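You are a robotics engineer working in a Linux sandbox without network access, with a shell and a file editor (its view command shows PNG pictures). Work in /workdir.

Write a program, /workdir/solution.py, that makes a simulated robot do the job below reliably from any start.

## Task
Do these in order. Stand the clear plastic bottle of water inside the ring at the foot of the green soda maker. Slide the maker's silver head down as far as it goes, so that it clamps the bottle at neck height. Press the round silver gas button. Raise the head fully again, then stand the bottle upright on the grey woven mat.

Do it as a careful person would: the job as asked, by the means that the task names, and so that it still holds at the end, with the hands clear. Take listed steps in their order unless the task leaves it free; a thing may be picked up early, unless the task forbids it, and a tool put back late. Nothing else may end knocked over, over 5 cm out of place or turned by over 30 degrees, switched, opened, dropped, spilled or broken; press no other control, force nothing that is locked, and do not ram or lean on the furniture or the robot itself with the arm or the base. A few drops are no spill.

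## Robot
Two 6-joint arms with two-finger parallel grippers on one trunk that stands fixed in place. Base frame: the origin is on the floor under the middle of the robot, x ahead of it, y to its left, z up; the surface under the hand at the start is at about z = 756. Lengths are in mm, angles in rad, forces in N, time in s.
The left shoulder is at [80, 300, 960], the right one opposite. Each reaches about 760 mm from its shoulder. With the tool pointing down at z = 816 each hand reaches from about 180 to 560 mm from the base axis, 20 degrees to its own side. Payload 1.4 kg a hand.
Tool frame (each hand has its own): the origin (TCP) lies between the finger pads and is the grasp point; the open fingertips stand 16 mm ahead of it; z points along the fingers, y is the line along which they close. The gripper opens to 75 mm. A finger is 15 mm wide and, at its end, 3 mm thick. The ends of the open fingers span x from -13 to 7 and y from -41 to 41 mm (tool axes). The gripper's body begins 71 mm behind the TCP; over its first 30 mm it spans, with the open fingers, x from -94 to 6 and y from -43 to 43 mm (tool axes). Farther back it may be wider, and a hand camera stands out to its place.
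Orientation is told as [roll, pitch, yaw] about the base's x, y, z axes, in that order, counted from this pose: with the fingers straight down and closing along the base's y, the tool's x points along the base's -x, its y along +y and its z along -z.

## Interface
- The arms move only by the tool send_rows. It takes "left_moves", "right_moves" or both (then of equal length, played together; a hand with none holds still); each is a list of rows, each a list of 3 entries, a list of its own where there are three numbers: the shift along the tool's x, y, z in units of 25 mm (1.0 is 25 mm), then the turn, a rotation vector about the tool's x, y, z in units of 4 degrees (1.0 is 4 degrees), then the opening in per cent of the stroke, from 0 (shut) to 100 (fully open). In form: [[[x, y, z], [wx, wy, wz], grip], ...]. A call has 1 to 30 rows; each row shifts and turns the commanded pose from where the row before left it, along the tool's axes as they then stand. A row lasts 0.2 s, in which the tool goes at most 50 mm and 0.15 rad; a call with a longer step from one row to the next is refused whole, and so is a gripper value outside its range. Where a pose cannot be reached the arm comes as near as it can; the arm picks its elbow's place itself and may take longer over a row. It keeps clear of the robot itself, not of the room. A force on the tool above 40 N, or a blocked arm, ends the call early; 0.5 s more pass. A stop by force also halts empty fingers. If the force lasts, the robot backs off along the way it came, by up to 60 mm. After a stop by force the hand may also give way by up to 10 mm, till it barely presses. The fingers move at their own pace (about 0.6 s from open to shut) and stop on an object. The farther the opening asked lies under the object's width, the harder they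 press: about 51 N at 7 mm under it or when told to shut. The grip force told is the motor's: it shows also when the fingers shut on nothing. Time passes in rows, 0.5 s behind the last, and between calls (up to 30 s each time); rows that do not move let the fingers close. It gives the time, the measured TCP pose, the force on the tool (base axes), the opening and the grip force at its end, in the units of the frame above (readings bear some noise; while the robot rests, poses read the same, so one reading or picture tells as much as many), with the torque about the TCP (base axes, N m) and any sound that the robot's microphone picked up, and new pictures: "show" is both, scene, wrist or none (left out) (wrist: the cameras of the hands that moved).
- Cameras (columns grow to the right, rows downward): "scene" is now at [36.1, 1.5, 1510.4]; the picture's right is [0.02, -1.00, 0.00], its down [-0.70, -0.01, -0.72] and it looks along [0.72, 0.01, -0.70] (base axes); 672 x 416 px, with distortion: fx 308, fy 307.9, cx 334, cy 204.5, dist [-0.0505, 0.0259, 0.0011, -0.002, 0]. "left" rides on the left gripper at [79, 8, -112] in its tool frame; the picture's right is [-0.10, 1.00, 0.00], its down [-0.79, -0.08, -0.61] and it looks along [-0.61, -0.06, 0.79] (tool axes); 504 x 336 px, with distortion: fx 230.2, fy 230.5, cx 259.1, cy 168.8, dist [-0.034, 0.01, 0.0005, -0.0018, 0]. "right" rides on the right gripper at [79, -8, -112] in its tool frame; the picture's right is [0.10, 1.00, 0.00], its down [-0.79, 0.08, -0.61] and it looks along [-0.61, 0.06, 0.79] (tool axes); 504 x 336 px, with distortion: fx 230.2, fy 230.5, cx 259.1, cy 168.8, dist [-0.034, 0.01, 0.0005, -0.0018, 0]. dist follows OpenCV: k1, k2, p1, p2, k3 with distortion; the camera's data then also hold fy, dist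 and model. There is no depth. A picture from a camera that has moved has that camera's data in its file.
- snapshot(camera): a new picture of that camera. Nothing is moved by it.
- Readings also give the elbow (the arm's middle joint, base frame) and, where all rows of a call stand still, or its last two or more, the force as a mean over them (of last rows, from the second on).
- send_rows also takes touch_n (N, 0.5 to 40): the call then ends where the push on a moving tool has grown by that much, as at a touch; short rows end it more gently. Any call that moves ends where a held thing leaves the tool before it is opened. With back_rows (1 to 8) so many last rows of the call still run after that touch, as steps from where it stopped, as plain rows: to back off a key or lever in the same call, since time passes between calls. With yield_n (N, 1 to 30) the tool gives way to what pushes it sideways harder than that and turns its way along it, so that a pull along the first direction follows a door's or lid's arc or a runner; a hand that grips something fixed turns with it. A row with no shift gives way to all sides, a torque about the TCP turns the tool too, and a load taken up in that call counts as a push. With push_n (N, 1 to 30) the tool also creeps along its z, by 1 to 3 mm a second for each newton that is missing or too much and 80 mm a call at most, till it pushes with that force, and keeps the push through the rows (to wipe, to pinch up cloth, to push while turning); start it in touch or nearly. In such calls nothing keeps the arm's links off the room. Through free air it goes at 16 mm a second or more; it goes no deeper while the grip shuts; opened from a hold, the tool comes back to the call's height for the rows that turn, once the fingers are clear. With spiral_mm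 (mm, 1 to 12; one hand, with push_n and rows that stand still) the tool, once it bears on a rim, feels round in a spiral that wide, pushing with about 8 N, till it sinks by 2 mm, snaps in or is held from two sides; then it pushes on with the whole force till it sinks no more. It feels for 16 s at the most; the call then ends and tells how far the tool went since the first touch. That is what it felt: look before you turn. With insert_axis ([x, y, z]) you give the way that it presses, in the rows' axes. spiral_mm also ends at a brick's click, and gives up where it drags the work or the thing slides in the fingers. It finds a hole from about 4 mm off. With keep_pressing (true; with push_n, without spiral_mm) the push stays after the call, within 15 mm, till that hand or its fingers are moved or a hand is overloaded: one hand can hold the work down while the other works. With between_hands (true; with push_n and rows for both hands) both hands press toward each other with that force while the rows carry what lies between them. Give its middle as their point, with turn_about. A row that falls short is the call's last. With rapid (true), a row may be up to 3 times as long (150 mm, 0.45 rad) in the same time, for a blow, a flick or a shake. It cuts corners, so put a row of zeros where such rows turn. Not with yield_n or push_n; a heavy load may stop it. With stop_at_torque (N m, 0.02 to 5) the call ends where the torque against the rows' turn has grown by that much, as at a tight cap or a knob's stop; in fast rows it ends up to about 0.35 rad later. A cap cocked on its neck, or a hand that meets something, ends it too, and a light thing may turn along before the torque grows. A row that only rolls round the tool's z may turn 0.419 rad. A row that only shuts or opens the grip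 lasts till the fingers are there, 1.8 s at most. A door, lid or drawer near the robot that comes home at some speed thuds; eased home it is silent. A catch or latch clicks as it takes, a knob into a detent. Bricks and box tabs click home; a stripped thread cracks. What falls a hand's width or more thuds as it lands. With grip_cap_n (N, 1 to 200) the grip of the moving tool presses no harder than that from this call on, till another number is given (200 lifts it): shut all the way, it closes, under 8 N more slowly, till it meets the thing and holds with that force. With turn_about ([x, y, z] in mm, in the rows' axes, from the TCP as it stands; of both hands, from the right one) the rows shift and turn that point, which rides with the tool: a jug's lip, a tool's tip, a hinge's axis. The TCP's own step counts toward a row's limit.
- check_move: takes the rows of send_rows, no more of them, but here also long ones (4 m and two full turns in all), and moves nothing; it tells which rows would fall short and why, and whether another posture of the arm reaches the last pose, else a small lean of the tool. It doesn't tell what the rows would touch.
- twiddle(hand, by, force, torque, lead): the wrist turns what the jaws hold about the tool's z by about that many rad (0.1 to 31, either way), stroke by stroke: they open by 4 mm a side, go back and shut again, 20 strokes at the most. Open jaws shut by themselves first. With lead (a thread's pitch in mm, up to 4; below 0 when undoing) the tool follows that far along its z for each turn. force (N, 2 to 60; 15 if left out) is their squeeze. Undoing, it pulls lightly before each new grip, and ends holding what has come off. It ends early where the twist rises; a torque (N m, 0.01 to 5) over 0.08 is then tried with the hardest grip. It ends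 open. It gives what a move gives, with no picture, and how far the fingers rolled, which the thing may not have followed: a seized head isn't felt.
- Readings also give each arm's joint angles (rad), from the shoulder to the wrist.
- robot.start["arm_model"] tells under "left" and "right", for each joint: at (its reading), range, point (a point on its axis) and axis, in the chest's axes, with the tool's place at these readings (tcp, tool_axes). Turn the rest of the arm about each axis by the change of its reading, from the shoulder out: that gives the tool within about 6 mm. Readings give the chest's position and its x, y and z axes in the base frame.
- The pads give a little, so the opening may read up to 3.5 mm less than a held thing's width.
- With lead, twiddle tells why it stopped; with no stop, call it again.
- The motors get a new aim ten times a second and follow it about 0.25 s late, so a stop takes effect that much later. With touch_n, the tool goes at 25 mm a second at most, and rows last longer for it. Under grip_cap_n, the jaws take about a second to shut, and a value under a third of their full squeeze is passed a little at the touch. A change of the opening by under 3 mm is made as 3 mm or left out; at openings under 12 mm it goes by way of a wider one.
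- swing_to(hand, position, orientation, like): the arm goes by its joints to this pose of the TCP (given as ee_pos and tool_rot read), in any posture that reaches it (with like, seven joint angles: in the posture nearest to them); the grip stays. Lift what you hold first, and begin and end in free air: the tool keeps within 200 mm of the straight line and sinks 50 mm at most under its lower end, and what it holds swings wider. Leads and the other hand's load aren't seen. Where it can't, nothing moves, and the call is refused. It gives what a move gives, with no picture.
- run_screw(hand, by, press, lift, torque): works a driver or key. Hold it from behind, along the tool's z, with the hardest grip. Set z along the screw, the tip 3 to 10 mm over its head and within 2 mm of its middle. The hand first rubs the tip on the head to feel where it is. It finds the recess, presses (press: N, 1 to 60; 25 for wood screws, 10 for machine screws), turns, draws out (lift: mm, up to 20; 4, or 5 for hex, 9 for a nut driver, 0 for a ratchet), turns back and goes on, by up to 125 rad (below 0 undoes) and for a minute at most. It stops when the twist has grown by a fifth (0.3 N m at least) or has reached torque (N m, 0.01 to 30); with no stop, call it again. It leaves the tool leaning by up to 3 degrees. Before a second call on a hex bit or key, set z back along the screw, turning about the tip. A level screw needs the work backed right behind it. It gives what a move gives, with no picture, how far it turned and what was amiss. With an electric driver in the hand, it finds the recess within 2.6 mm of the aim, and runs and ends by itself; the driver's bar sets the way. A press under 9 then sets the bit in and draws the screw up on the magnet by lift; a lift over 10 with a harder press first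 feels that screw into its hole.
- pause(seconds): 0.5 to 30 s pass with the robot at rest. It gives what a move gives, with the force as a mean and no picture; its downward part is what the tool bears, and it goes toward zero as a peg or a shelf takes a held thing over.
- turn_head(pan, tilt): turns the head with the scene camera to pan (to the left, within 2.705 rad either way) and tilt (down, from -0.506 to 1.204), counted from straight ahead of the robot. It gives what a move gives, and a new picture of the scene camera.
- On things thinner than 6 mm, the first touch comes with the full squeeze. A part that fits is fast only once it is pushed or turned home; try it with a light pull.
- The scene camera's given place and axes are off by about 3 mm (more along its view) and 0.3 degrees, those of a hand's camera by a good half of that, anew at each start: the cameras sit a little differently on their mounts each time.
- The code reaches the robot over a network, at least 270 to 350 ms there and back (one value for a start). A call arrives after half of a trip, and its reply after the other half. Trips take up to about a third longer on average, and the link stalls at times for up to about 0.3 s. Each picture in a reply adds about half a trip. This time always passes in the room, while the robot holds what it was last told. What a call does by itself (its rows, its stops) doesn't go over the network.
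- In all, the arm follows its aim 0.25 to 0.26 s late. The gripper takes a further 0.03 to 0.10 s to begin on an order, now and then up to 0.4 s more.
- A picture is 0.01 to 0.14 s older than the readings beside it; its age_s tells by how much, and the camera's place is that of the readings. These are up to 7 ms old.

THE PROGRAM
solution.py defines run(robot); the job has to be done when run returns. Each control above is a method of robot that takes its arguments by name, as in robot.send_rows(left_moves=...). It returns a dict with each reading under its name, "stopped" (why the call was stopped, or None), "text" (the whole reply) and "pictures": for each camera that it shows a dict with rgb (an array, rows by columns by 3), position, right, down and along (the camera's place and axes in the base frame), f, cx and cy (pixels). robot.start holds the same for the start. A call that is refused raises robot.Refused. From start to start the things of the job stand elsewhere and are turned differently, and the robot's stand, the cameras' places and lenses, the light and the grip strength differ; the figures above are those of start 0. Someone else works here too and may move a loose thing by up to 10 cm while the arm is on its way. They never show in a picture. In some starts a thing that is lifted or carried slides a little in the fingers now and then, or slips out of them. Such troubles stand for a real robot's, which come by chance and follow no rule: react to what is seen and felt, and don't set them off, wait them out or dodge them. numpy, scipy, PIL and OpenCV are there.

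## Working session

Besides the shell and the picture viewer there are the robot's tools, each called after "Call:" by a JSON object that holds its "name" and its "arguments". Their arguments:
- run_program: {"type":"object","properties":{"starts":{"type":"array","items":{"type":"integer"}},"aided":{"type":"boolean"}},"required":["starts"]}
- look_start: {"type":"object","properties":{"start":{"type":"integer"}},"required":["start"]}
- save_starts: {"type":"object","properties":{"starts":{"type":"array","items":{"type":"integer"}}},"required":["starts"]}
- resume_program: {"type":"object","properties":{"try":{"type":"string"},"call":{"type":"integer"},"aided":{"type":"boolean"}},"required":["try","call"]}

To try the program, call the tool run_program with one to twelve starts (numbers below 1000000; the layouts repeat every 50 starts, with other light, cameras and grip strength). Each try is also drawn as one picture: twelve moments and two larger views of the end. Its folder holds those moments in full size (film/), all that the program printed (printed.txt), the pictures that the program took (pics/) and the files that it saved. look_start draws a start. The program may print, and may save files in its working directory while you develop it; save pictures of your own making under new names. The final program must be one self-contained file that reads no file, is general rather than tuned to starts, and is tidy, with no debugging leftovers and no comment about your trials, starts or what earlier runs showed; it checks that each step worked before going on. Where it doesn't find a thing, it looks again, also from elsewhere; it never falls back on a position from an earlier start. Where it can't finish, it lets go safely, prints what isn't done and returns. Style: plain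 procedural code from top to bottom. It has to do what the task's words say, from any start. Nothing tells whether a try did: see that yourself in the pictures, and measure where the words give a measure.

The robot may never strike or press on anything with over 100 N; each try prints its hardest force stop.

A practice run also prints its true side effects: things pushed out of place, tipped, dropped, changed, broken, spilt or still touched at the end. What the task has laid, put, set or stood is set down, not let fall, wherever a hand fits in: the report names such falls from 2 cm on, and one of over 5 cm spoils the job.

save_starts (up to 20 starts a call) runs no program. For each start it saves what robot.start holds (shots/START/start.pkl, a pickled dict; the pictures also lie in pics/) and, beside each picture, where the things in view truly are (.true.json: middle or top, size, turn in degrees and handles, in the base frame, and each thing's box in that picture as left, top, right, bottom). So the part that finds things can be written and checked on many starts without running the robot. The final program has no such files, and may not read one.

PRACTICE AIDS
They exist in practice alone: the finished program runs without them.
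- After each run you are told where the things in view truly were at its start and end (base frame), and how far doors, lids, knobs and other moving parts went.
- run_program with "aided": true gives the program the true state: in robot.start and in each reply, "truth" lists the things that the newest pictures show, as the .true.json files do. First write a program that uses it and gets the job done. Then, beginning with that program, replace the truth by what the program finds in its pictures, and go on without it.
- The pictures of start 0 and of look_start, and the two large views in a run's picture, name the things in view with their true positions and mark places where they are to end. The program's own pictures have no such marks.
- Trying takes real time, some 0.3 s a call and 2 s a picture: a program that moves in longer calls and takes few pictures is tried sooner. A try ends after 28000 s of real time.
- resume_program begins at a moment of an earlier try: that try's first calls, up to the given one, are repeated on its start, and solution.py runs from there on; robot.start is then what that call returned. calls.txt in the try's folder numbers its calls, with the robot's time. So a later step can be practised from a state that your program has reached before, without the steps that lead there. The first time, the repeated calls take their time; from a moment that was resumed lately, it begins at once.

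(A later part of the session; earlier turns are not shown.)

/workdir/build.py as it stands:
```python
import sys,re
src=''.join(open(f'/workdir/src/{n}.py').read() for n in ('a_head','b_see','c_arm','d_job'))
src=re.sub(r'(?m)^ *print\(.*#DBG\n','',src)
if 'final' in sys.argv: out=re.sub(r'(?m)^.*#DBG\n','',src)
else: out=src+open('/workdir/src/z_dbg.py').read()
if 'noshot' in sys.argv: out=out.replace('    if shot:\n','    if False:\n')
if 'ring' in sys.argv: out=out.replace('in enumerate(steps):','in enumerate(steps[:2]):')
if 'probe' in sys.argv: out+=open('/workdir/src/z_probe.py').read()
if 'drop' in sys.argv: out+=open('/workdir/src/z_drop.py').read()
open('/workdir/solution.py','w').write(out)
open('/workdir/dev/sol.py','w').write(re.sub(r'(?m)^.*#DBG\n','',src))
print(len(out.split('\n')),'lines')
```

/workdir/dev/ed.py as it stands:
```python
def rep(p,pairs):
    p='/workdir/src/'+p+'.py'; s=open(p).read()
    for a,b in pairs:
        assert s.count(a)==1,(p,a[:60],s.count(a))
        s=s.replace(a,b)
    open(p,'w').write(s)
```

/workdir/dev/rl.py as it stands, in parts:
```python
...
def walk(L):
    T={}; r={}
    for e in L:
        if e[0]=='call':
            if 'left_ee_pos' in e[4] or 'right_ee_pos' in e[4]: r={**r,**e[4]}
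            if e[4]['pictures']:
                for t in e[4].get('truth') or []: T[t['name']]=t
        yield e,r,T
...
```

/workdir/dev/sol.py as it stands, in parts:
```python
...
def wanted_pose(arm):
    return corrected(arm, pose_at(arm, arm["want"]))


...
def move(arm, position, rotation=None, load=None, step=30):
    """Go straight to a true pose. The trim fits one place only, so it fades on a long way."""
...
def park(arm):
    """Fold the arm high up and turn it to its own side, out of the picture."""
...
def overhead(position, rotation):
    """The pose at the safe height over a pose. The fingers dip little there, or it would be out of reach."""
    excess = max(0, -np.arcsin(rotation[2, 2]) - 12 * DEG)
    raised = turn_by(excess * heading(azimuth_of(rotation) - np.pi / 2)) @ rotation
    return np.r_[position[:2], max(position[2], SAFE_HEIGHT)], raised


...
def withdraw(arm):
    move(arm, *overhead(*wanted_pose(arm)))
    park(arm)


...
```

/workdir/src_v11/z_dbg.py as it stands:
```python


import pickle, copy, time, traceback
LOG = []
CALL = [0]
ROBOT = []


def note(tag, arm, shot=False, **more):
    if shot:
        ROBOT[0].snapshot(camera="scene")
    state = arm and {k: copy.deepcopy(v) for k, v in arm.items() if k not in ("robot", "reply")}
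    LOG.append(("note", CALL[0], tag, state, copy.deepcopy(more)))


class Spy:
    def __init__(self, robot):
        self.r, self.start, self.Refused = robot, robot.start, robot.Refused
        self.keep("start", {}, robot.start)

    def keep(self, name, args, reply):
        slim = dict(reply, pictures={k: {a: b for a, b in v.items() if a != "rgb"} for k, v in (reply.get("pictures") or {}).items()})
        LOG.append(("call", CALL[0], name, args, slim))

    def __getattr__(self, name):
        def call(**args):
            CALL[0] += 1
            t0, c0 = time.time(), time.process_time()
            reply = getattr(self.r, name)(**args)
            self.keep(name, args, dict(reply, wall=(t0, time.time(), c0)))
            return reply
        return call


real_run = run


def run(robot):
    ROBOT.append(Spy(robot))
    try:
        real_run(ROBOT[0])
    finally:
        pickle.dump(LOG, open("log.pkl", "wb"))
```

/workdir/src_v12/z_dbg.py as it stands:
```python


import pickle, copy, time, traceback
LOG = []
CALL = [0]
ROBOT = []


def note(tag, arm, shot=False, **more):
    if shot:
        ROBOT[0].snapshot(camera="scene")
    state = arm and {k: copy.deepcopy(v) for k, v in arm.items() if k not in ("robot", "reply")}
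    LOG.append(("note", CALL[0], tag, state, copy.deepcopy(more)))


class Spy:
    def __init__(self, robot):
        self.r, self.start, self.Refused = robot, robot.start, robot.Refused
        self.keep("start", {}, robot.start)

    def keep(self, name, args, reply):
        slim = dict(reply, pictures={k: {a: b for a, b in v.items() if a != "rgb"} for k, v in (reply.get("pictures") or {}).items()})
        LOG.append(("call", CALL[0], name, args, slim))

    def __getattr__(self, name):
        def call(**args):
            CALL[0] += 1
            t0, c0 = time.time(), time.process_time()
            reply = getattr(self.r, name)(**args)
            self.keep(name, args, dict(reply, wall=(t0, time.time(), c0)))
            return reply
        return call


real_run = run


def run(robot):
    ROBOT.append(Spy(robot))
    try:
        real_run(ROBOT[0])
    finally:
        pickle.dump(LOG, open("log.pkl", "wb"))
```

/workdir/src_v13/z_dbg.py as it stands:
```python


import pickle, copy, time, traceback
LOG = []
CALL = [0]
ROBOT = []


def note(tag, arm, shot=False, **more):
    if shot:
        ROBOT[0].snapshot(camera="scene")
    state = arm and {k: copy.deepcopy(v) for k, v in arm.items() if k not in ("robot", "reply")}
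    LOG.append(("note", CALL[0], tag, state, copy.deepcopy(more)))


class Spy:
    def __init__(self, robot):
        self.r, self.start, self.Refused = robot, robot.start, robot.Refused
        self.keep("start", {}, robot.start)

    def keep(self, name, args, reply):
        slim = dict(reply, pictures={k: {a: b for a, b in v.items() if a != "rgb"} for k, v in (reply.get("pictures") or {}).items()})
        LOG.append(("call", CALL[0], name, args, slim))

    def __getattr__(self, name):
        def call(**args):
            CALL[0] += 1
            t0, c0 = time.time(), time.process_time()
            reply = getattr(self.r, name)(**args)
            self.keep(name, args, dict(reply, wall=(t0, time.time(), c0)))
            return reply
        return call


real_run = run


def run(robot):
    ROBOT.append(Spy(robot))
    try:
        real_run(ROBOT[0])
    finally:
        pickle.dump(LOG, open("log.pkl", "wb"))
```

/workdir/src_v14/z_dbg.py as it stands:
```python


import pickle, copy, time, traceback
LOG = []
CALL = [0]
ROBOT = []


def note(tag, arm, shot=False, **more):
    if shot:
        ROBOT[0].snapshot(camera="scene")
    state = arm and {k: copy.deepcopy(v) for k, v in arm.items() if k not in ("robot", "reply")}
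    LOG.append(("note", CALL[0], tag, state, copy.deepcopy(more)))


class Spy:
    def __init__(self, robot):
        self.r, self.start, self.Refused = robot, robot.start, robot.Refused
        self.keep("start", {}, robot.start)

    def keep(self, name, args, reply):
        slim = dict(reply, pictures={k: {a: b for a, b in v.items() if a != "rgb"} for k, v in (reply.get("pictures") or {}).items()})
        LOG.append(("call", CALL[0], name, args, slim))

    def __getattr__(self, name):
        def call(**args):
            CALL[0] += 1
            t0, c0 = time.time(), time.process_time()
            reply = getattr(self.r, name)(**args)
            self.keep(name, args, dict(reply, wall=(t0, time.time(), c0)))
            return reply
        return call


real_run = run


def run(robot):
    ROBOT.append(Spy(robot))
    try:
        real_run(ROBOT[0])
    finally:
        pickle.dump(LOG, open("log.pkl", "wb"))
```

```bash
cd /workdir/dev; cat > e92.py <<'E'
from ed import rep
rep('c_arm',[('''def withdraw(arm):
    move(arm, *overhead(*wanted_pose(arm)))
    park(arm)''','''def withdraw(arm):
    """Rise and park. Close to its shoulder the arm can't rise straight, and swings up instead."""
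    try:
        move(arm, *overhead(*wanted_pose(arm)))
    except RuntimeError:
        if arm["reply"]["stopped"]:
            raise
    park(arm)''')])
rep('d_job',[('        for _ in range(5):\n            try:','        for _ in range(7):\n            try:')])
E
python e92.py; cd ..; python build.py noshot; cd dev; timeout 500 python mock.py 17 0 2>&1 | tail -5
```

```text
1349 lines
17 [412. 313.] 129c 41p 264s L6.4 T0 L0.0/-15/12 L0.0/0/12 L2.0/-10/5 H1/80/35 L8.1 T-10 in113 bottl:q=-74 bottl:-dip=-18 bottl:q=0 bottl:-dip=-10 
0 [512. -70.] 130c 41p 266s R2.0 T40 R0.0/60/12 R0.0/45/12 R2.9/55/-1 H1/-55/35 L1.8 T-80 in153 bottl:q=2 
```

Call:
{"name": "run_program", "arguments": {"starts": [880034,890035,900037,910038,920039,930040,940041,950043,960046,970047,980048,990049]}}

```text
start 880034: the program ran to its end; ended at 327 s after 150 calls; force stops 0; side effects: none; picture: runs/055_start880034/film.png
truly, at the start (base frame, mm): soda bottle middle [466.0, -304.0, 869.0], turned -104.0 degrees; soda maker bottle seat top [562.0, -70.0, 777.0], turned -90.0 degrees; soda maker head middle [575.0, -70.0, 1084.0], slid to 0.8 (shut 0.0, open 58.0); soda maker gas button middle [680.0, -70.0, 1151.0], slid to -0.0 (shut 0.0, open 3.0); woven table mat middle [555.0, 260.0, 758.0], its own corners [[715.0, 502.0, 758.0], [384.0, 488.0, 760.0], [401.0, 27.0, 758.0], [732.0, 41.0, 759.0]], 100% lying open; soda maker middle [615.0, -70.0, 952.0], turned -90.0 degrees
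truly, at the end (base frame, mm): soda bottle middle [537.0, 252.0, 870.0], turned -31.0 degrees; soda maker bottle seat top [562.0, -70.0, 777.0], turned -90.0 degrees; soda maker head middle [575.0, -70.0, 1084.0], slid to 0.2 (shut 0.0, open 58.0); soda maker gas button middle [680.0, -70.0, 1151.0], slid to -0.0 (shut 0.0, open 3.0); woven table mat middle [555.0, 260.0, 758.0], its own corners [[715.0, 502.0, 758.0], [384.0, 488.0, 760.0], [401.0, 27.0, 758.0], [732.0, 41.0, 759.0]], 100% lying open
truly, parts that move: soda maker head slides from 0 (shut) to 58 (open) mm: 0.8 at the start, 0 to 58 on the way, 0.2 at the end; soda maker gas button slides from 0 (shut) to 3 (open) mm: -0 at the start, -0 to 3 on the way, -0 at the end
Done: the water is fizzed and the bottle stands on the mat.

start 890035: the program ran to its end; ended at 335 s after 164 calls; force stops 0; side effects: none; picture: runs/055_start890035/film.png
truly, at the start (base frame, mm): soda bottle middle [407.0, -280.0, 869.0], turned 167.0 degrees; soda maker bottle seat top [512.0, -70.0, 777.0], turned -90.0 degrees; soda maker head middle [525.0, -70.0, 1084.0], slid to 0.8 (shut 0.0, open 58.0); soda maker gas button middle [630.0, -70.0, 1151.0], slid to -0.0 (shut 0.0, open 3.0); woven table mat middle [505.0, 260.0, 758.0], its own corners [[665.0, 502.0, 758.0], [334.0, 488.0, 760.0], [351.0, 27.0, 758.0], [682.0, 41.0, 759.0]], 100% lying open; soda maker middle [565.0, -70.0, 952.0], turned -90.0 degrees
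truly, at the end (base frame, mm): soda bottle middle [545.0, 263.0, 870.0], turned -96.0 degrees; soda maker bottle seat top [512.0, -70.0, 777.0], turned -90.0 degrees; soda maker head middle [525.0, -70.0, 1084.0], slid to 0.2 (shut 0.0, open 58.0); soda maker gas button middle [630.0, -70.0, 1151.0], slid to -0.0 (shut 0.0, open 3.0); woven table mat middle [505.0, 260.0, 758.0], its own corners [[665.0, 502.0, 758.0], [334.0, 488.0, 760.0], [351.0, 27.0, 758.0], [682.0, 41.0, 759.0]], 100% lying open
truly, parts that move: soda maker head slides from 0 (shut) to 58 (open) mm: 0.8 at the start, 0 to 58 on the way, 0.2 at the end; soda maker gas button slides from 0 (shut) to 3 (open) mm: -0 at the start, -0 to 3 on the way, -0 at the end
Trouble, trying to stand the bottle in the ring: the hand's camera can't confirm where the hand is
Done: the water is fizzed and the bottle stands on the mat.

start 900037: the program ran to its end; ended at 313 s after 147 calls; force stops 0; side effects: none; picture: runs/055_start900037/film.png
truly, at the start (base frame, mm): soda bottle middle [498.0, -225.0, 869.0], turned -180.0 degrees; soda maker bottle seat top [512.0, -20.0, 777.0], turned -90.0 degrees; soda maker head middle [525.0, -20.0, 1084.0], slid to 0.8 (shut 0.0, open 58.0); soda maker gas button middle [630.0, -20.0, 1151.0], slid to -0.0 (shut 0.0, open 3.0); woven table mat middle [505.0, 310.0, 758.0], its own corners [[665.0, 552.0, 758.0], [334.0, 538.0, 760.0], [351.0, 77.0, 758.0], [682.0, 91.0, 759.0]], 100% lying open; soda maker middle [565.0, -20.0, 952.0], turned -90.0 degrees
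truly, at the end (base frame, mm): soda bottle middle [492.0, 307.0, 870.0], turned -114.0 degrees; soda maker bottle seat top [512.0, -20.0, 777.0], turned -90.0 degrees; soda maker head middle [525.0, -20.0, 1084.0], slid to 0.2 (shut 0.0, open 58.0); soda maker gas button middle [630.0, -20.0, 1151.0], slid to -0.0 (shut 0.0, open 3.0); woven table mat middle [505.0, 310.0, 758.0], its own corners [[665.0, 552.0, 758.0], [334.0, 538.0, 760.0], [351.0, 77.0, 758.0], [682.0, 91.0, 759.0]], 100% lying open
truly, parts that move: soda maker head slides from 0 (shut) to 58 (open) mm: 0.8 at the start, 0 to 58 on the way, 0.2 at the end; soda maker gas button slides from 0 (shut) to 3 (open) mm: -0 at the start, -0 to 3 on the way, -0 at the end
Done: the water is fizzed and the bottle stands on the mat.

start 910038: the program ran to its end; ended at 301 s after 148 calls; force stops 0; side effects: none; picture: runs/055_start910038/film.png
truly, at the start (base frame, mm): soda bottle middle [442.0, -316.0, 869.0], turned -37.0 degrees; soda maker bottle seat top [562.0, -70.0, 777.0], turned -90.0 degrees; soda maker head middle [575.0, -70.0, 1084.0], slid to 0.8 (shut 0.0, open 58.0); soda maker gas button middle [680.0, -70.0, 1151.0], slid to -0.0 (shut 0.0, open 3.0); woven table mat middle [555.0, 260.0, 758.0], its own corners [[715.0, 502.0, 758.0], [384.0, 488.0, 760.0], [401.0, 27.0, 758.0], [732.0, 41.0, 759.0]], 100% lying open
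truly, at the end (base frame, mm): soda bottle middle [577.0, 224.0, 870.0], turned 51.0 degrees; soda maker bottle seat top [562.0, -70.0, 777.0], turned -90.0 degrees; soda maker head middle [575.0, -70.0, 1084.0], slid to 0.2 (shut 0.0, open 58.0); soda maker gas button middle [680.0, -70.0, 1151.0], slid to -0.0 (shut 0.0, open 3.0); woven table mat middle [555.0, 260.0, 758.0], its own corners [[715.0, 502.0, 758.0], [384.0, 488.0, 760.0], [401.0, 27.0, 758.0], [732.0, 41.0, 759.0]], 100% lying open
truly, parts that move: soda maker head slides from 0 (shut) to 58 (open) mm: 0.8 at the start, 0 to 58 on the way, 0.2 at the end; soda maker gas button slides from 0 (shut) to 3 (open) mm: -0 at the start, -0 to 3 on the way, -0 at the end
Done: the water is fizzed and the bottle stands on the mat.

start 920039: the program ran to its end; ended at 314 s after 147 calls; force stops 0; side effects: none; picture: runs/055_start920039/film.png
truly, at the start (base frame, mm): soda bottle middle [430.0, -170.0, 869.0], turned -78.0 degrees; soda maker bottle seat top [562.0, -120.0, 777.0], turned -90.0 degrees; soda maker head middle [575.0, -120.0, 1084.0], slid to 0.8 (shut 0.0, open 58.0); soda maker gas button middle [680.0, -120.0, 1151.0], slid to -0.0 (shut 0.0, open 3.0); woven table mat middle [555.0, 210.0, 758.0], its own corners [[715.0, 452.0, 758.0], [384.0, 438.0, 760.0], [401.0, -23.0, 758.0], [732.0, -9.0, 759.0]], 100% lying open; soda maker middle [615.0, -120.0, 952.0], turned -90.0 degrees
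truly, at the end (base frame, mm): soda bottle middle [544.0, 209.0, 870.0], turned -19.0 degrees; soda maker bottle seat top [562.0, -120.0, 777.0], turned -90.0 degrees; soda maker head middle [575.0, -120.0, 1084.0], slid to 0.2 (shut 0.0, open 58.0); soda maker gas button middle [680.0, -120.0, 1151.0], slid to -0.0 (shut 0.0, open 3.0); woven table mat middle [555.0, 210.0, 758.0], its own corners [[715.0, 452.0, 758.0], [384.0, 438.0, 760.0], [401.0, -23.0, 758.0], [732.0, -9.0, 759.0]], 100% lying open
truly, parts that move: soda maker head slides from 0 (shut) to 58 (open) mm: 0.8 at the start, 0 to 58 on the way, 0.2 at the end; soda maker gas button slides from 0 (shut) to 3 (open) mm: -0 at the start, -0 to 3 on the way, -0 at the end
Done: the water is fizzed and the bottle stands on the mat.

start 930040: the program ran to its end; ended at 312 s after 151 calls; force stops 0; side effects: none; picture: runs/055_start930040/film.png
truly, at the start (base frame, mm): soda bottle middle [438.0, -168.0, 869.0], turned 145.0 degrees; soda maker bottle seat top [562.0, -20.0, 777.0], turned -90.0 degrees; soda maker head middle [575.0, -20.0, 1084.0], slid to 0.8 (shut 0.0, open 58.0); soda maker gas button middle [680.0, -20.0, 1151.0], slid to -0.0 (shut 0.0, open 3.0); woven table mat middle [555.0, 310.0, 758.0], its own corners [[715.0, 552.0, 758.0], [384.0, 538.0, 760.0], [401.0, 77.0, 758.0], [732.0, 91.0, 759.0]], 100% lying open; soda maker middle [615.0, -20.0, 952.0], turned -90.0 degrees
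truly, at the end (base frame, mm): soda bottle middle [546.0, 308.0, 870.0], turned -158.0 degrees; soda maker bottle seat top [562.0, -20.0, 777.0], turned -90.0 degrees; soda maker head middle [575.0, -20.0, 1084.0], slid to 0.2 (shut 0.0, open 58.0); soda maker gas button middle [680.0, -20.0, 1151.0], slid to -0.0 (shut 0.0, open 3.0); woven table mat middle [555.0, 310.0, 758.0], its own corners [[715.0, 552.0, 758.0], [384.0, 538.0, 760.0], [401.0, 77.0, 758.0], [732.0, 91.0, 759.0]], 100% lying open
truly, parts that move: soda maker head slides from 0 (shut) to 58 (open) mm: 0.8 at the start, 0 to 58 on the way, 0.2 at the end; soda maker gas button slides from 0 (shut) to 3 (open) mm: -0 at the start, -0 to 3 on the way, -0 at the end
Done: the water is fizzed and the bottle stands on the mat.

start 940041: the program ran to its end; ended at 306 s after 146 calls; force stops 0; side effects: none; picture: runs/055_start940041/film.png
truly, at the start (base frame, mm): soda bottle middle [455.0, -296.0, 869.0], turned -101.0 degrees; soda maker bottle seat top [512.0, -120.0, 777.0], turned -90.0 degrees; soda maker head middle [525.0, -120.0, 1084.0], slid to 0.8 (shut 0.0, open 58.0); soda maker gas button middle [630.0, -120.0, 1151.0], slid to -0.0 (shut 0.0, open 3.0); woven table mat middle [505.0, 210.0, 758.0], its own corners [[665.0, 452.0, 758.0], [334.0, 438.0, 760.0], [351.0, -23.0, 758.0], [682.0, -9.0, 759.0]], 100% lying open; soda maker middle [565.0, -120.0, 952.0], turned -90.0 degrees
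truly, at the end (base frame, mm): soda bottle middle [485.0, 208.0, 870.0], turned -36.0 degrees; soda maker bottle seat top [512.0, -120.0, 777.0], turned -90.0 degrees; soda maker head middle [525.0, -120.0, 1084.0], slid to 0.2 (shut 0.0, open 58.0); soda maker gas button middle [630.0, -120.0, 1151.0], slid to -0.0 (shut 0.0, open 3.0); woven table mat middle [505.0, 210.0, 758.0], its own corners [[665.0, 452.0, 758.0], [334.0, 438.0, 760.0], [351.0, -23.0, 758.0], [682.0, -9.0, 759.0]], 100% lying open
truly, parts that move: soda maker head slides from 0 (shut) to 58 (open) mm: 0.8 at the start, 0 to 58 on the way, 0.2 at the end; soda maker gas button slides from 0 (shut) to 3 (open) mm: -0 at the start, -0 to 3 on the way, -0 at the end
Done: the water is fizzed and the bottle stands on the mat.

start 950043: the program ran to its end; ended at 333 s after 153 calls; force stops 0; side effects: none; picture: runs/055_start950043/film.png
truly, at the start (base frame, mm): soda bottle middle [409.0, -324.0, 869.0], turned -177.0 degrees; soda maker bottle seat top [512.0, -70.0, 777.0], turned -90.0 degrees; soda maker head middle [525.0, -70.0, 1084.0], slid to 0.8 (shut 0.0, open 58.0); soda maker gas button middle [630.0, -70.0, 1151.0], slid to -0.0 (shut 0.0, open 3.0); woven table mat middle [505.0, 260.0, 758.0], its own corners [[665.0, 502.0, 758.0], [334.0, 488.0, 760.0], [351.0, 27.0, 758.0], [682.0, 41.0, 759.0]], 100% lying open; soda maker middle [565.0, -70.0, 952.0], turned -90.0 degrees
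truly, at the end (base frame, mm): soda bottle middle [518.0, 277.0, 870.0], turned -108.0 degrees; soda maker bottle seat top [512.0, -70.0, 777.0], turned -90.0 degrees; soda maker head middle [525.0, -70.0, 1084.0], slid to 0.2 (shut 0.0, open 58.0); soda maker gas button middle [630.0, -70.0, 1151.0], slid to -0.0 (shut 0.0, open 3.0); woven table mat middle [505.0, 260.0, 758.0], its own corners [[665.0, 502.0, 758.0], [334.0, 488.0, 760.0], [351.0, 27.0, 758.0], [682.0, 41.0, 759.0]], 100% lying open
truly, parts that move: soda maker head slides from 0 (shut) to 58 (open) mm: 0.8 at the start, 0 to 58 on the way, 0.2 at the end; soda maker gas button slides from 0 (shut) to 3 (open) mm: -0 at the start, -0 to 3 on the way, -0 at the end
Done: the water is fizzed and the bottle stands on the mat.

start 960046: the program ran to its end; ended at 293 s after 142 calls; force stops 0; side effects: none; picture: runs/055_start960046/film.png
truly, at the start (base frame, mm): soda bottle middle [423.0, -247.0, 869.0], turned 36.0 degrees; soda maker bottle seat top [512.0, -70.0, 777.0], turned -90.0 degrees; soda maker head middle [525.0, -70.0, 1084.0], slid to 0.8 (shut 0.0, open 58.0); soda maker gas button middle [630.0, -70.0, 1151.0], slid to -0.0 (shut 0.0, open 3.0); woven table mat middle [505.0, 260.0, 758.0], its own corners [[665.0, 502.0, 758.0], [334.0, 488.0, 760.0], [351.0, 27.0, 758.0], [682.0, 41.0, 759.0]], 100% lying open; soda maker middle [565.0, -70.0, 952.0], turned -90.0 degrees
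truly, at the end (base frame, mm): soda bottle middle [534.0, 240.0, 870.0], turned 97.0 degrees; soda maker bottle seat top [512.0, -70.0, 777.0], turned -90.0 degrees; soda maker head middle [525.0, -70.0, 1084.0], slid to 0.2 (shut 0.0, open 58.0); soda maker gas button middle [630.0, -70.0, 1151.0], slid to -0.0 (shut 0.0, open 3.0); woven table mat middle [505.0, 260.0, 758.0], its own corners [[665.0, 502.0, 758.0], [334.0, 488.0, 760.0], [351.0, 27.0, 758.0], [682.0, 41.0, 759.0]], 100% lying open
truly, parts that move: soda maker head slides from 0 (shut) to 58 (open) mm: 0.8 at the start, 0 to 58 on the way, 0.2 at the end; soda maker gas button slides from 0 (shut) to 3 (open) mm: -0 at the start, -0 to 3 on the way, -0 at the end
Done: the water is fizzed and the bottle stands on the mat.

start 970047: the program ran to its end; ended at 289 s after 143 calls; force stops 0; side effects: none; picture: runs/055_start970047/film.png
truly, at the start (base frame, mm): soda bottle middle [434.0, -193.0, 869.0], turned 175.0 degrees; soda maker bottle seat top [562.0, -70.0, 777.0], turned -90.0 degrees; soda maker head middle [575.0, -70.0, 1084.0], slid to 0.8 (shut 0.0, open 58.0); soda maker gas button middle [680.0, -70.0, 1151.0], slid to -0.0 (shut 0.0, open 3.0); woven table mat middle [555.0, 260.0, 758.0], its own corners [[715.0, 502.0, 758.0], [384.0, 488.0, 760.0], [401.0, 27.0, 758.0], [732.0, 41.0, 759.0]], 100% lying open; soda maker middle [615.0, -70.0, 952.0], turned -90.0 degrees
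truly, at the end (base frame, mm): soda bottle middle [536.0, 270.0, 870.0], turned -120.0 degrees; soda maker bottle seat top [562.0, -70.0, 777.0], turned -90.0 degrees; soda maker head middle [575.0, -70.0, 1084.0], slid to 0.2 (shut 0.0, open 58.0); soda maker gas button middle [680.0, -70.0, 1151.0], slid to -0.0 (shut 0.0, open 3.0); woven table mat middle [555.0, 260.0, 758.0], its own corners [[715.0, 502.0, 758.0], [384.0, 488.0, 760.0], [401.0, 27.0, 758.0], [732.0, 41.0, 759.0]], 100% lying open
truly, parts that move: soda maker head slides from 0 (shut) to 58 (open) mm: 0.8 at the start, 0 to 58 on the way, 0.2 at the end; soda maker gas button slides from 0 (shut) to 3 (open) mm: -0 at the start, -0 to 3 on the way, -0 at the end
Done: the water is fizzed and the bottle stands on the mat.

start 980048: the program ran to its end; ended at 374 s after 180 calls; force stops 0; side effects: none; picture: runs/055_start980048/film.png
truly, at the start (base frame, mm): soda bottle middle [412.0, -343.0, 869.0], turned 135.0 degrees; soda maker bottle seat top [512.0, -70.0, 777.0], turned -90.0 degrees; soda maker head middle [525.0, -70.0, 1084.0], slid to 0.8 (shut 0.0, open 58.0); soda maker gas button middle [630.0, -70.0, 1151.0], slid to -0.0 (shut 0.0, open 3.0); woven table mat middle [505.0, 260.0, 758.0], its own corners [[665.0, 502.0, 758.0], [334.0, 488.0, 760.0], [351.0, 27.0, 758.0], [682.0, 41.0, 759.0]], 100% lying open; soda maker middle [565.0, -70.0, 952.0], turned -90.0 degrees
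truly, at the end (base frame, mm): soda bottle middle [523.0, 243.0, 870.0], turned -155.0 degrees; soda maker bottle seat top [512.0, -70.0, 777.0], turned -90.0 degrees; soda maker head middle [525.0, -70.0, 1084.0], slid to 0.2 (shut 0.0, open 58.0); soda maker gas button middle [630.0, -70.0, 1151.0], slid to -0.0 (shut 0.0, open 3.0); woven table mat middle [505.0, 260.0, 758.0], its own corners [[665.0, 502.0, 758.0], [334.0, 488.0, 760.0], [351.0, 27.0, 758.0], [682.0, 41.0, 759.0]], 100% lying open
truly, parts that move: soda maker head slides from 0 (shut) to 58 (open) mm: 0.8 at the start, 0 to 58 on the way, 0.2 at the end; soda maker gas button slides from 0 (shut) to 3 (open) mm: -0 at the start, -0 to 3 on the way, -0 at the end
Done: the water is fizzed and the bottle stands on the mat.

start 990049: the program ran to its end; ended at 317 s after 146 calls; force stops 0; side effects: none; picture: runs/055_start990049/film.png
truly, at the start (base frame, mm): soda bottle middle [482.0, -274.0, 869.0], turned -24.0 degrees; soda maker bottle seat top [512.0, -120.0, 777.0], turned -90.0 degrees; soda maker head middle [525.0, -120.0, 1084.0], slid to 0.8 (shut 0.0, open 58.0); soda maker gas button middle [630.0, -120.0, 1151.0], slid to -0.0 (shut 0.0, open 3.0); woven table mat middle [505.0, 210.0, 758.0], its own corners [[665.0, 452.0, 758.0], [334.0, 438.0, 760.0], [351.0, -23.0, 758.0], [682.0, -9.0, 759.0]], 100% lying open; soda maker middle [565.0, -120.0, 952.0], turned -90.0 degrees
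truly, at the end (base frame, mm): soda bottle middle [478.0, 215.0, 870.0], turned 27.0 degrees; soda maker bottle seat top [512.0, -120.0, 777.0], turned -90.0 degrees; soda maker head middle [525.0, -120.0, 1084.0], slid to 0.2 (shut 0.0, open 58.0); soda maker gas button middle [630.0, -120.0, 1151.0], slid to -0.0 (shut 0.0, open 3.0); woven table mat middle [505.0, 210.0, 758.0], its own corners [[665.0, 452.0, 758.0], [334.0, 438.0, 760.0], [351.0, -23.0, 758.0], [682.0, -9.0, 759.0]], 100% lying open
truly, parts that move: soda maker head slides from 0 (shut) to 58 (open) mm: 0.8 at the start, 0 to 58 on the way, 0.2 at the end; soda maker gas button slides from 0 (shut) to 3 (open) mm: -0 at the start, -0 to 3 on the way, -0 at the end
Done: the water is fizzed and the bottle stands on the mat.
```

```bash
cd /workdir/dev; python scan.py 55 2>&1 | cut -c1-240; python rl.py 55 890035 - 0 60 | cut -c1-200; python rl.py 55 980048 - 10 100 | cut -c1-220
```

```text
880034 r5 F15 18c 15c 27c
890035 r4 F16 12c 15c 21c 22:sightFAIL0.25/0.22 24:sightFAIL0.26/0.23 26:sightFAIL0.25/0.22 26:TROUBLE[the hand's camera can't confir]
900037 r4 F12 21c 15c 27c
910038 r4 F15 12c 15c 18c
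920039 r4 F15 15c 15c 24c
930040 r5 F15 15c 15c 24c
940041 r4 F10 15c 15c 21c 134:hold0.39/-6
950043 r6 F14 24c 15c 30c 26:hold0.45/5
960046 r4 F14 15c 15c 21c
970047 r4 F14 12c 15c 18c 50:sight0.30/0.00
980048 r16 F12 21c 15c 27c
990049 r4 F11 24c 15c 33c
0 0s step name=find the soda maker and the bottle
8 16s eye shift=[ 1.1 -1.  -1.7]
9 18s step name=stand the bottle in the ring
10 20s maker maker=[521.4 -75.8]/0.6/0 score=0.54 drop=0.62
11 22s bottle foot=[ 415.2 -287.3  756.5] score=0.61
11 22s plan R [ 326. -576. 1303.] cost=2.81 rest=[]
14 29s sight R [ 435. -172. 1132.] sh [ 5. -1.  7.] tn [-0.4 -2.1 -1.7] score=0.45 bscore=0 ok=True
14 29s plan R [ 435. -172. 1132.] cost=2.66 rest=[]
17 35s bottle foot=[ 415.1 -287.3  756.5] score=0.60
19 38s sight R [ 348. -335.  961.] sh [  2. -10.   1.] tn [-1.2 -1.9 -1. ] score=0.31 bscore=0.29 ok=True
20 38s bottle foot=[ 415.1 -287.3  756.5] score=0.60
22 42s sight R [ 398. -298.  969.] sh [ 6. -7.  5.] tn [-0.9 -2.3 -1.1] score=0.25 bscore=0.22 ok=False
24 45s sight R [ 398. -298.  969.] sh [ 6. -7.  6.] tn [-0.9 -2.2 -1.1] score=0.26 bscore=0.23 ok=False
26 48s sight R [ 398. -298.  968.] sh [ 5. -7.  5.] tn [-0.9 -2.2 -1.1] score=0.25 bscore=0.22 ok=False
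26 48s trouble text=the hand's camera can't confirm where the hand is
30 56s step name=stand the bottle in the ring
31 57s maker maker=[521.3 -75.6]/0.6/0 score=0.54 drop=0.30
32 59s bottle foot=[ 415.  -287.3  756.5] score=0.60
32 59s plan R [ 327. -576. 1302.] cost=6.78 rest=[]
35 66s sight R [ 435. -171. 1134.] sh [ 4. -2.  7.] tn [-0.5 -1.9 -1.1] score=0.44 bscore=0 ok=True
35 66s plan R [ 435. -171. 1134.] cost=6.43 rest=[]
38 72s bottle foot=[ 415.1 -287.3  756.5] score=0.61
40 76s sight R [ 341. -292.  964.] sh [ 3. -7.  7.] tn [-0.7 -2.2 -0.8] score=0.30 bscore=0.41 ok=True
41 76s bottle foot=[ 415.5 -287.5  756.5] score=0.49
43 79s sight R [ 390. -288.  963.] sh [ 4. -8.  6.] tn [-0.7 -1.7 -0.8] score=0.31 bscore=0.44 ok=True
45 84s taken R [ 414. -287.  968.]
47 87s hold R [ 412. -287.  981.] slid=[-1.5 -1.  -3.9] turned=[0.1 1.2 0. ] score=0.36
48 89s maker maker=[521.4 -75.7]/0.6/0 score=0.54 drop=0.47
48 89s gate R [ 412. -287.  980.] gate=[ 442.4 -191.2  776.5] azimuth=55.64
51 98s hold R [ 440. -192. 1000.] slid=[-0.6 -2.3 -4. ] turned=[-0.5  0.5  0. ] score=0.28
53 100s ring R [ 439. -192. 1000.] maker=[521.4 -75.7]/0.6/0 score=0.50 seen=[ 439.4 -187.   789. ] axis=ax[ 0.2 -0.3] held=([ 438.8 -189.8  789. ] ax[0.5 0. ]) bscore=0.56
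57 109s ring R [ 502. -106. 1003.] maker=[521.4 -75.6]/0.5/0 score=0.46 seen=[517.1 -72.7 795.3] axis=ax[-5.3 -6.9] held=([521.2 -76.1 795.3] ax[-4.7 -7.1]) bscore=0.50
60 113s ring R [ 506. -109. 1004.] maker=[521.4 -75.6]/0.5/0 score=0.45 seen=[522.  -75.6 795.9] axis=ax[-5.7 -7.1] held=([521.2 -74.5 795.9] ax[-4.8 -7.4]) bscore=0.52
10 20s maker maker=[519.6 -65.9]/0.6/0 score=0.59 drop=0.33
11 22s bottle foot=[ 419.8 -340.7  756.5] score=0.50
11 22s plan R [ 326. -576. 1302.] cost=2.47 rest=[]
14 28s sight R [ 428. -154. 1142.] sh [ 0.  6. 15.] tn [-0.3 -4.4 -1. ] score=0.45 bscore=0 ok=True
14 28s plan R [ 428. -154. 1142.] cost=1.81 rest=[]
17 35s bottle foot=[ 419.8 -340.7  756.5] score=0.50
19 39s sight R [ 356. -375.  962.] sh [ 3.  1. 10.] tn [-4.1 -4.  -1. ] score=0.34 bscore=0.40 ok=True
20 39s bottle foot=[ 419.8 -340.7  756.5] score=0.49
22 42s sight R [ 397. -350.  970.] sh [ 2.  2. 12.] tn [-3.5 -4.5 -1. ] score=0.35 bscore=0.40 ok=True
26 50s taken R [ 416. -343.  967.]
28 53s hold R [ 415. -341.  983.] slid=[-0.6  0.1 -0.5] turned=[-0.2 -0.6  0. ] score=0.37
29 55s maker maker=[519.5 -65.8]/0.5/0 score=0.59 drop=0.26
29 55s gate R [ 415. -341.  983.] gate=[ 430.5 -173.8  776.5] azimuth=50.50
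32 62s hold R [ 426. -175.  999.] slid=[-1.1 -0.  -0.7] turned=[-0.1 -0.9  0. ] score=0.34
34 64s ring R [ 426. -175. 1003.] maker=[519.6 -65.8]/0.5/0 score=0.56 seen=[ 429.6 -159.1  789.6] axis=ax[-1.  -1.7] held=([ 426.1 -172.7  789.6] ax[0.7 0.1]) bscore=0.52
36 68s ring R [ 424. -190. 1003.] maker=[519.7 -65.8]/0.6/0 score=0.56 seen=[ 428.2 -171.   790. ] axis=ax[-1.7 -1.7] held=([ 428.8 -173.   790. ] ax[ 0.2 -0.1]) bscore=0.49
39 74s ring R [ 501. -101. 1003.] maker=[519.5 -66. ]/0.6/0 score=0.51 seen=[514.6 -63.5 792.5] axis=ax[-5.3 -6. ] held=([518.  -66.5 792.5] ax[-3.3 -4.5]) bscore=0.48
41 77s ring R [ 504. -104. 1004.] maker=[519.5 -66. ]/0.5/0 score=0.52 seen=[516.9 -66.3 793.7] axis=ax[-4.9 -6.3] held=([518.1 -65.6 793.7] ax[-3.4 -4.6]) bscore=0.52
43 80s ring R [ 505. -103. 1003.] maker=[519.6 -65.9]/0.5/0 score=0.52 seen=[517.4 -66.5 792.7] axis=ax[-4.8 -6.1] held=([516.8 -65.6 792.7] ax[-3.2 -4.6]) bscore=0.52
46 84s ring R [ 505. -102. 1004.] maker=[519.6 -65.9]/0.5/0 score=0.52 seen=[520.2 -66.7 794.4] axis=ax[-5.7 -5.9] held=([520.2 -65.7 794.4] ax[-3.8 -4.6]) bscore=0.53
49 90s ring R [ 504. -101.  986.] maker=[519.7 -65.9]/0.5/0 score=0.51 seen=[515.3 -67.9 780.4] axis=ax[-4.6 -5.4] held=([518.7 -65.9 778.4] ax[-3.6 -4.5]) bscore=0.45
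52 95s ring R [ 508.  -99. 1004.] maker=[519.5 -65.9]/0.6/0 score=0.52 seen=[519.3 -65.  794. ] axis=ax[-4.7 -5.5] held=([521.8 -63.3 794. ] ax[-3.5 -4.6]) bscore=0.54
54 98s ring R [ 509.  -98. 1003.] maker=[519.6 -65.9]/0.5/0 score=0.52 seen=[519.8 -64.2 793.2] axis=ax[-4.6 -5.4] held=([519.7 -64.9 793.2] ax[-3.3 -4.4]) bscore=0.55
56 101s ring R [ 510.  -99. 1004.] maker=[519.6 -65.9]/0.5/0 score=0.52 seen=[520.4 -63.9 794.1] axis=ax[-4.8 -5.4] held=([521.5 -65.1 794.1] ax[-3.6 -4.4]) bscore=0.55
58 104s ring R [ 509. -100. 1004.] maker=[519.6 -65.9]/0.5/0 score=0.52 seen=[519.6 -64.3 793.8] axis=ax[-4.7 -5.3] held=([519.6 -64.8 793.8] ax[-3.4 -4.4]) bscore=0.55
61 109s ring R [ 509. -101.  986.] maker=[519.6 -65.9]/0.5/0 score=0.51 seen=[515.3 -67.5 780.3] axis=ax[-4.  -4.8] held=([518.7 -65.1 778.3] ax[-3.2 -4.5]) bscore=0.48
64 115s ring R [ 513. -100. 1004.] maker=[519.6 -65.9]/0.5/0 score=0.52 seen=[520.2 -66.1 793.8] axis=ax[-3.9 -5.2] held=([523.8 -64.1 793.8] ax[-3.5 -4.5]) bscore=0.56
67 119s ring R [ 517.  -98. 1004.] maker=[519.6 -65.9]/0.5/0 score=0.52 seen=[526.8 -64.3 793.7] axis=ax[-4.6 -5.4] held=([524.8 -63.6 793.7] ax[-3.8 -4.6]) bscore=0.56
70 124s ring R [ 515.  -97. 1004.] maker=[519.7 -65.9]/0.5/0 score=0.51 seen=[524.2 -64.6 793.7] axis=ax[-4.2 -5.2] held=([524.5 -63.4 793.7] ax[-3.7 -4.6]) bscore=0.57
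73 130s ring R [514. -95. 986.] maker=[519.8 -65.9]/0.5/0 score=0.51 seen=[522.1 -64.5 780.3] axis=ax[-4.2 -4.9] held=([522.7 -63.8 778.3] ax[-3.4 -4.5]) bscore=0.51
78 138s maker maker=[519.7 -65.9]/0.6/0 score=0.58 drop=-0.03
79 138s seated foot=[522.2 -61.9 776.5] axis=ax[ 0.  -0.5] score=0.48 maker=[519.7 -65.9]/0.6/0
80 138s sight R [ 438. -176.  988.] sh [-4.  6. 13.] tn [-1.5 -5.  -1.3] score=0.42 bscore=0 ok=True
80 138s step name=slide the head down
81 142s maker maker=[519.7 -65.9]/0.6/0 score=0.58 drop=0.05
81 142s plan R [ 438. -176.  988.] cost=0.00 rest=[np.float64(61.0), np.float64(12.0)]
86 155s push R [ 532.  -66. 1117.] force=12 gone=-1.47 clicked=False stop=None hp=[]
87 158s push R [ 532.  -65. 1118.] force=15 gone=-1.67 clicked=False stop=None hp=[]
88 161s push R [ 533.  -66. 1117.] force=18 gone=-1.37 clicked=False stop=None hp=[]
89 165s push R [ 527.  -67. 1081.] force=21 gone=34.63 clicked=False stop=None hp=[]
90 169s push R [ 530.  -67. 1062.] force=21 gone=53.63 clicked=True stop=None hp=[]
93 175s maker maker=[520.1 -65.9]/0.5/58 score=0.58 drop=57.23
93 175s step name=press the gas button
94 177s maker maker=[520.1 -65.9]/0.5/58 score=0.58 drop=57.23
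94 177s plan R [ 476. -161. 1145.] cost=0.40 rest=[np.float64(46.0), np.float64(10.0)]
100 190s pressed R [ 629.  -76. 1159.] clicked=True stop=None
```

```bash
cd /workdir; cp -r src src_v15; python build.py final; awk 'length>120{print FILENAME": "FNR": "length}' solution.py; grep -n -i "DBG\|note(\|truth\|pickle\|open(\|start [0-9]\|trial\|earlier" solution.py; python -m pyflakes solution.py 2>&1 | head; python - <<'E'
import ast,re
s=open('/workdir/solution.py').read(); t=ast.parse(s)
names=[n.name for n in t.body if isinstance(n,ast.FunctionDef)]+[x.id for n in t.body if isinstance(n,ast.Assign) for tg in n.targets for x in ast.walk(tg) if isinstance(x,ast.Name)]
print([n for n in names if len(re.findall(r'\b'+n+r'\b',s))<2])
for f in t.body:
    if isinstance(f,ast.FunctionDef):
        st={x.id for x in ast.walk(f) if isinstance(x,ast.Name) and isinstance(x.ctx,ast.Store)}|{a.arg for a in f.args.args}
        ld={x.id for x in ast.walk(f) if isinstance(x,ast.Name) and isinstance(x.ctx,ast.Load)}
        if st-ld-{'_'}: print(f.name,st-ld-{'_'})
E
grep -n "print(" solution.py; md5sum solution.py; sed -n '/^def has_room/,/^def track_maker/p' solution.py
```

```text
1284 lines
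python3.13: No module named pyflakes
['run']
1274:                print(f"Trouble, trying to {name}: {trouble}")
1279:                        print(f"Trouble, drawing the {arm['hand']} hand back: {trouble}")
1281:            print("Not done:", "; ".join(name for _, name in steps[number:]))
1283:    print("Done: the water is fizzed and the bottle stands on the mat.")
653c12cfdf02c388b3a2ac7dbdfd836d  solution.py
def has_room(maker, foot):
    """Whether a bottle can stand here: at the ring, or clear of the maker's foot."""
    return np.linalg.norm((foot - maker["seat"])[:2]) < 50 or np.linalg.norm(from_foot(maker, foot)) > FOOT[3] + 25


def refind_bottle(picture, world, faint=True):
    """The standing bottle's foot and axis: at its last place, tilted on the ring's rim, or elsewhere.
    None if nowhere. With faint, a weak outline near the last place will do."""
    field, maker = edge_field(picture), world["maker"]
    last = standing_at(maker, world["bottle"])
    foot, _, score = fit_bottle(picture, field, last, 10)
    for guess in (maker["seat"], last) if last[2] == SEAT else (maker["seat"],):
        perch, axis, perch_score = fit_bottle(picture, field, guess + UP * RING_HEIGHT / 2, 16, 0.1)
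        if perch_score > max(0.38, score + 0.1) and axis[2] < np.cos(3 * DEG) and has_room(maker, perch):
            return perch, axis
    foot = foot if score > 0.33 else find_bottle(picture)
    if foot is None and faint:
        foot = find_bottle(picture, world["bottle"])
    if foot is not None and standing_at(maker, foot)[2] != foot[2]:
        foot = fit_bottle(picture, field, standing_at(maker, foot), 12)[0]
    return (foot, UP) if foot is not None and has_room(maker, foot) else None


def track_maker(world):
```

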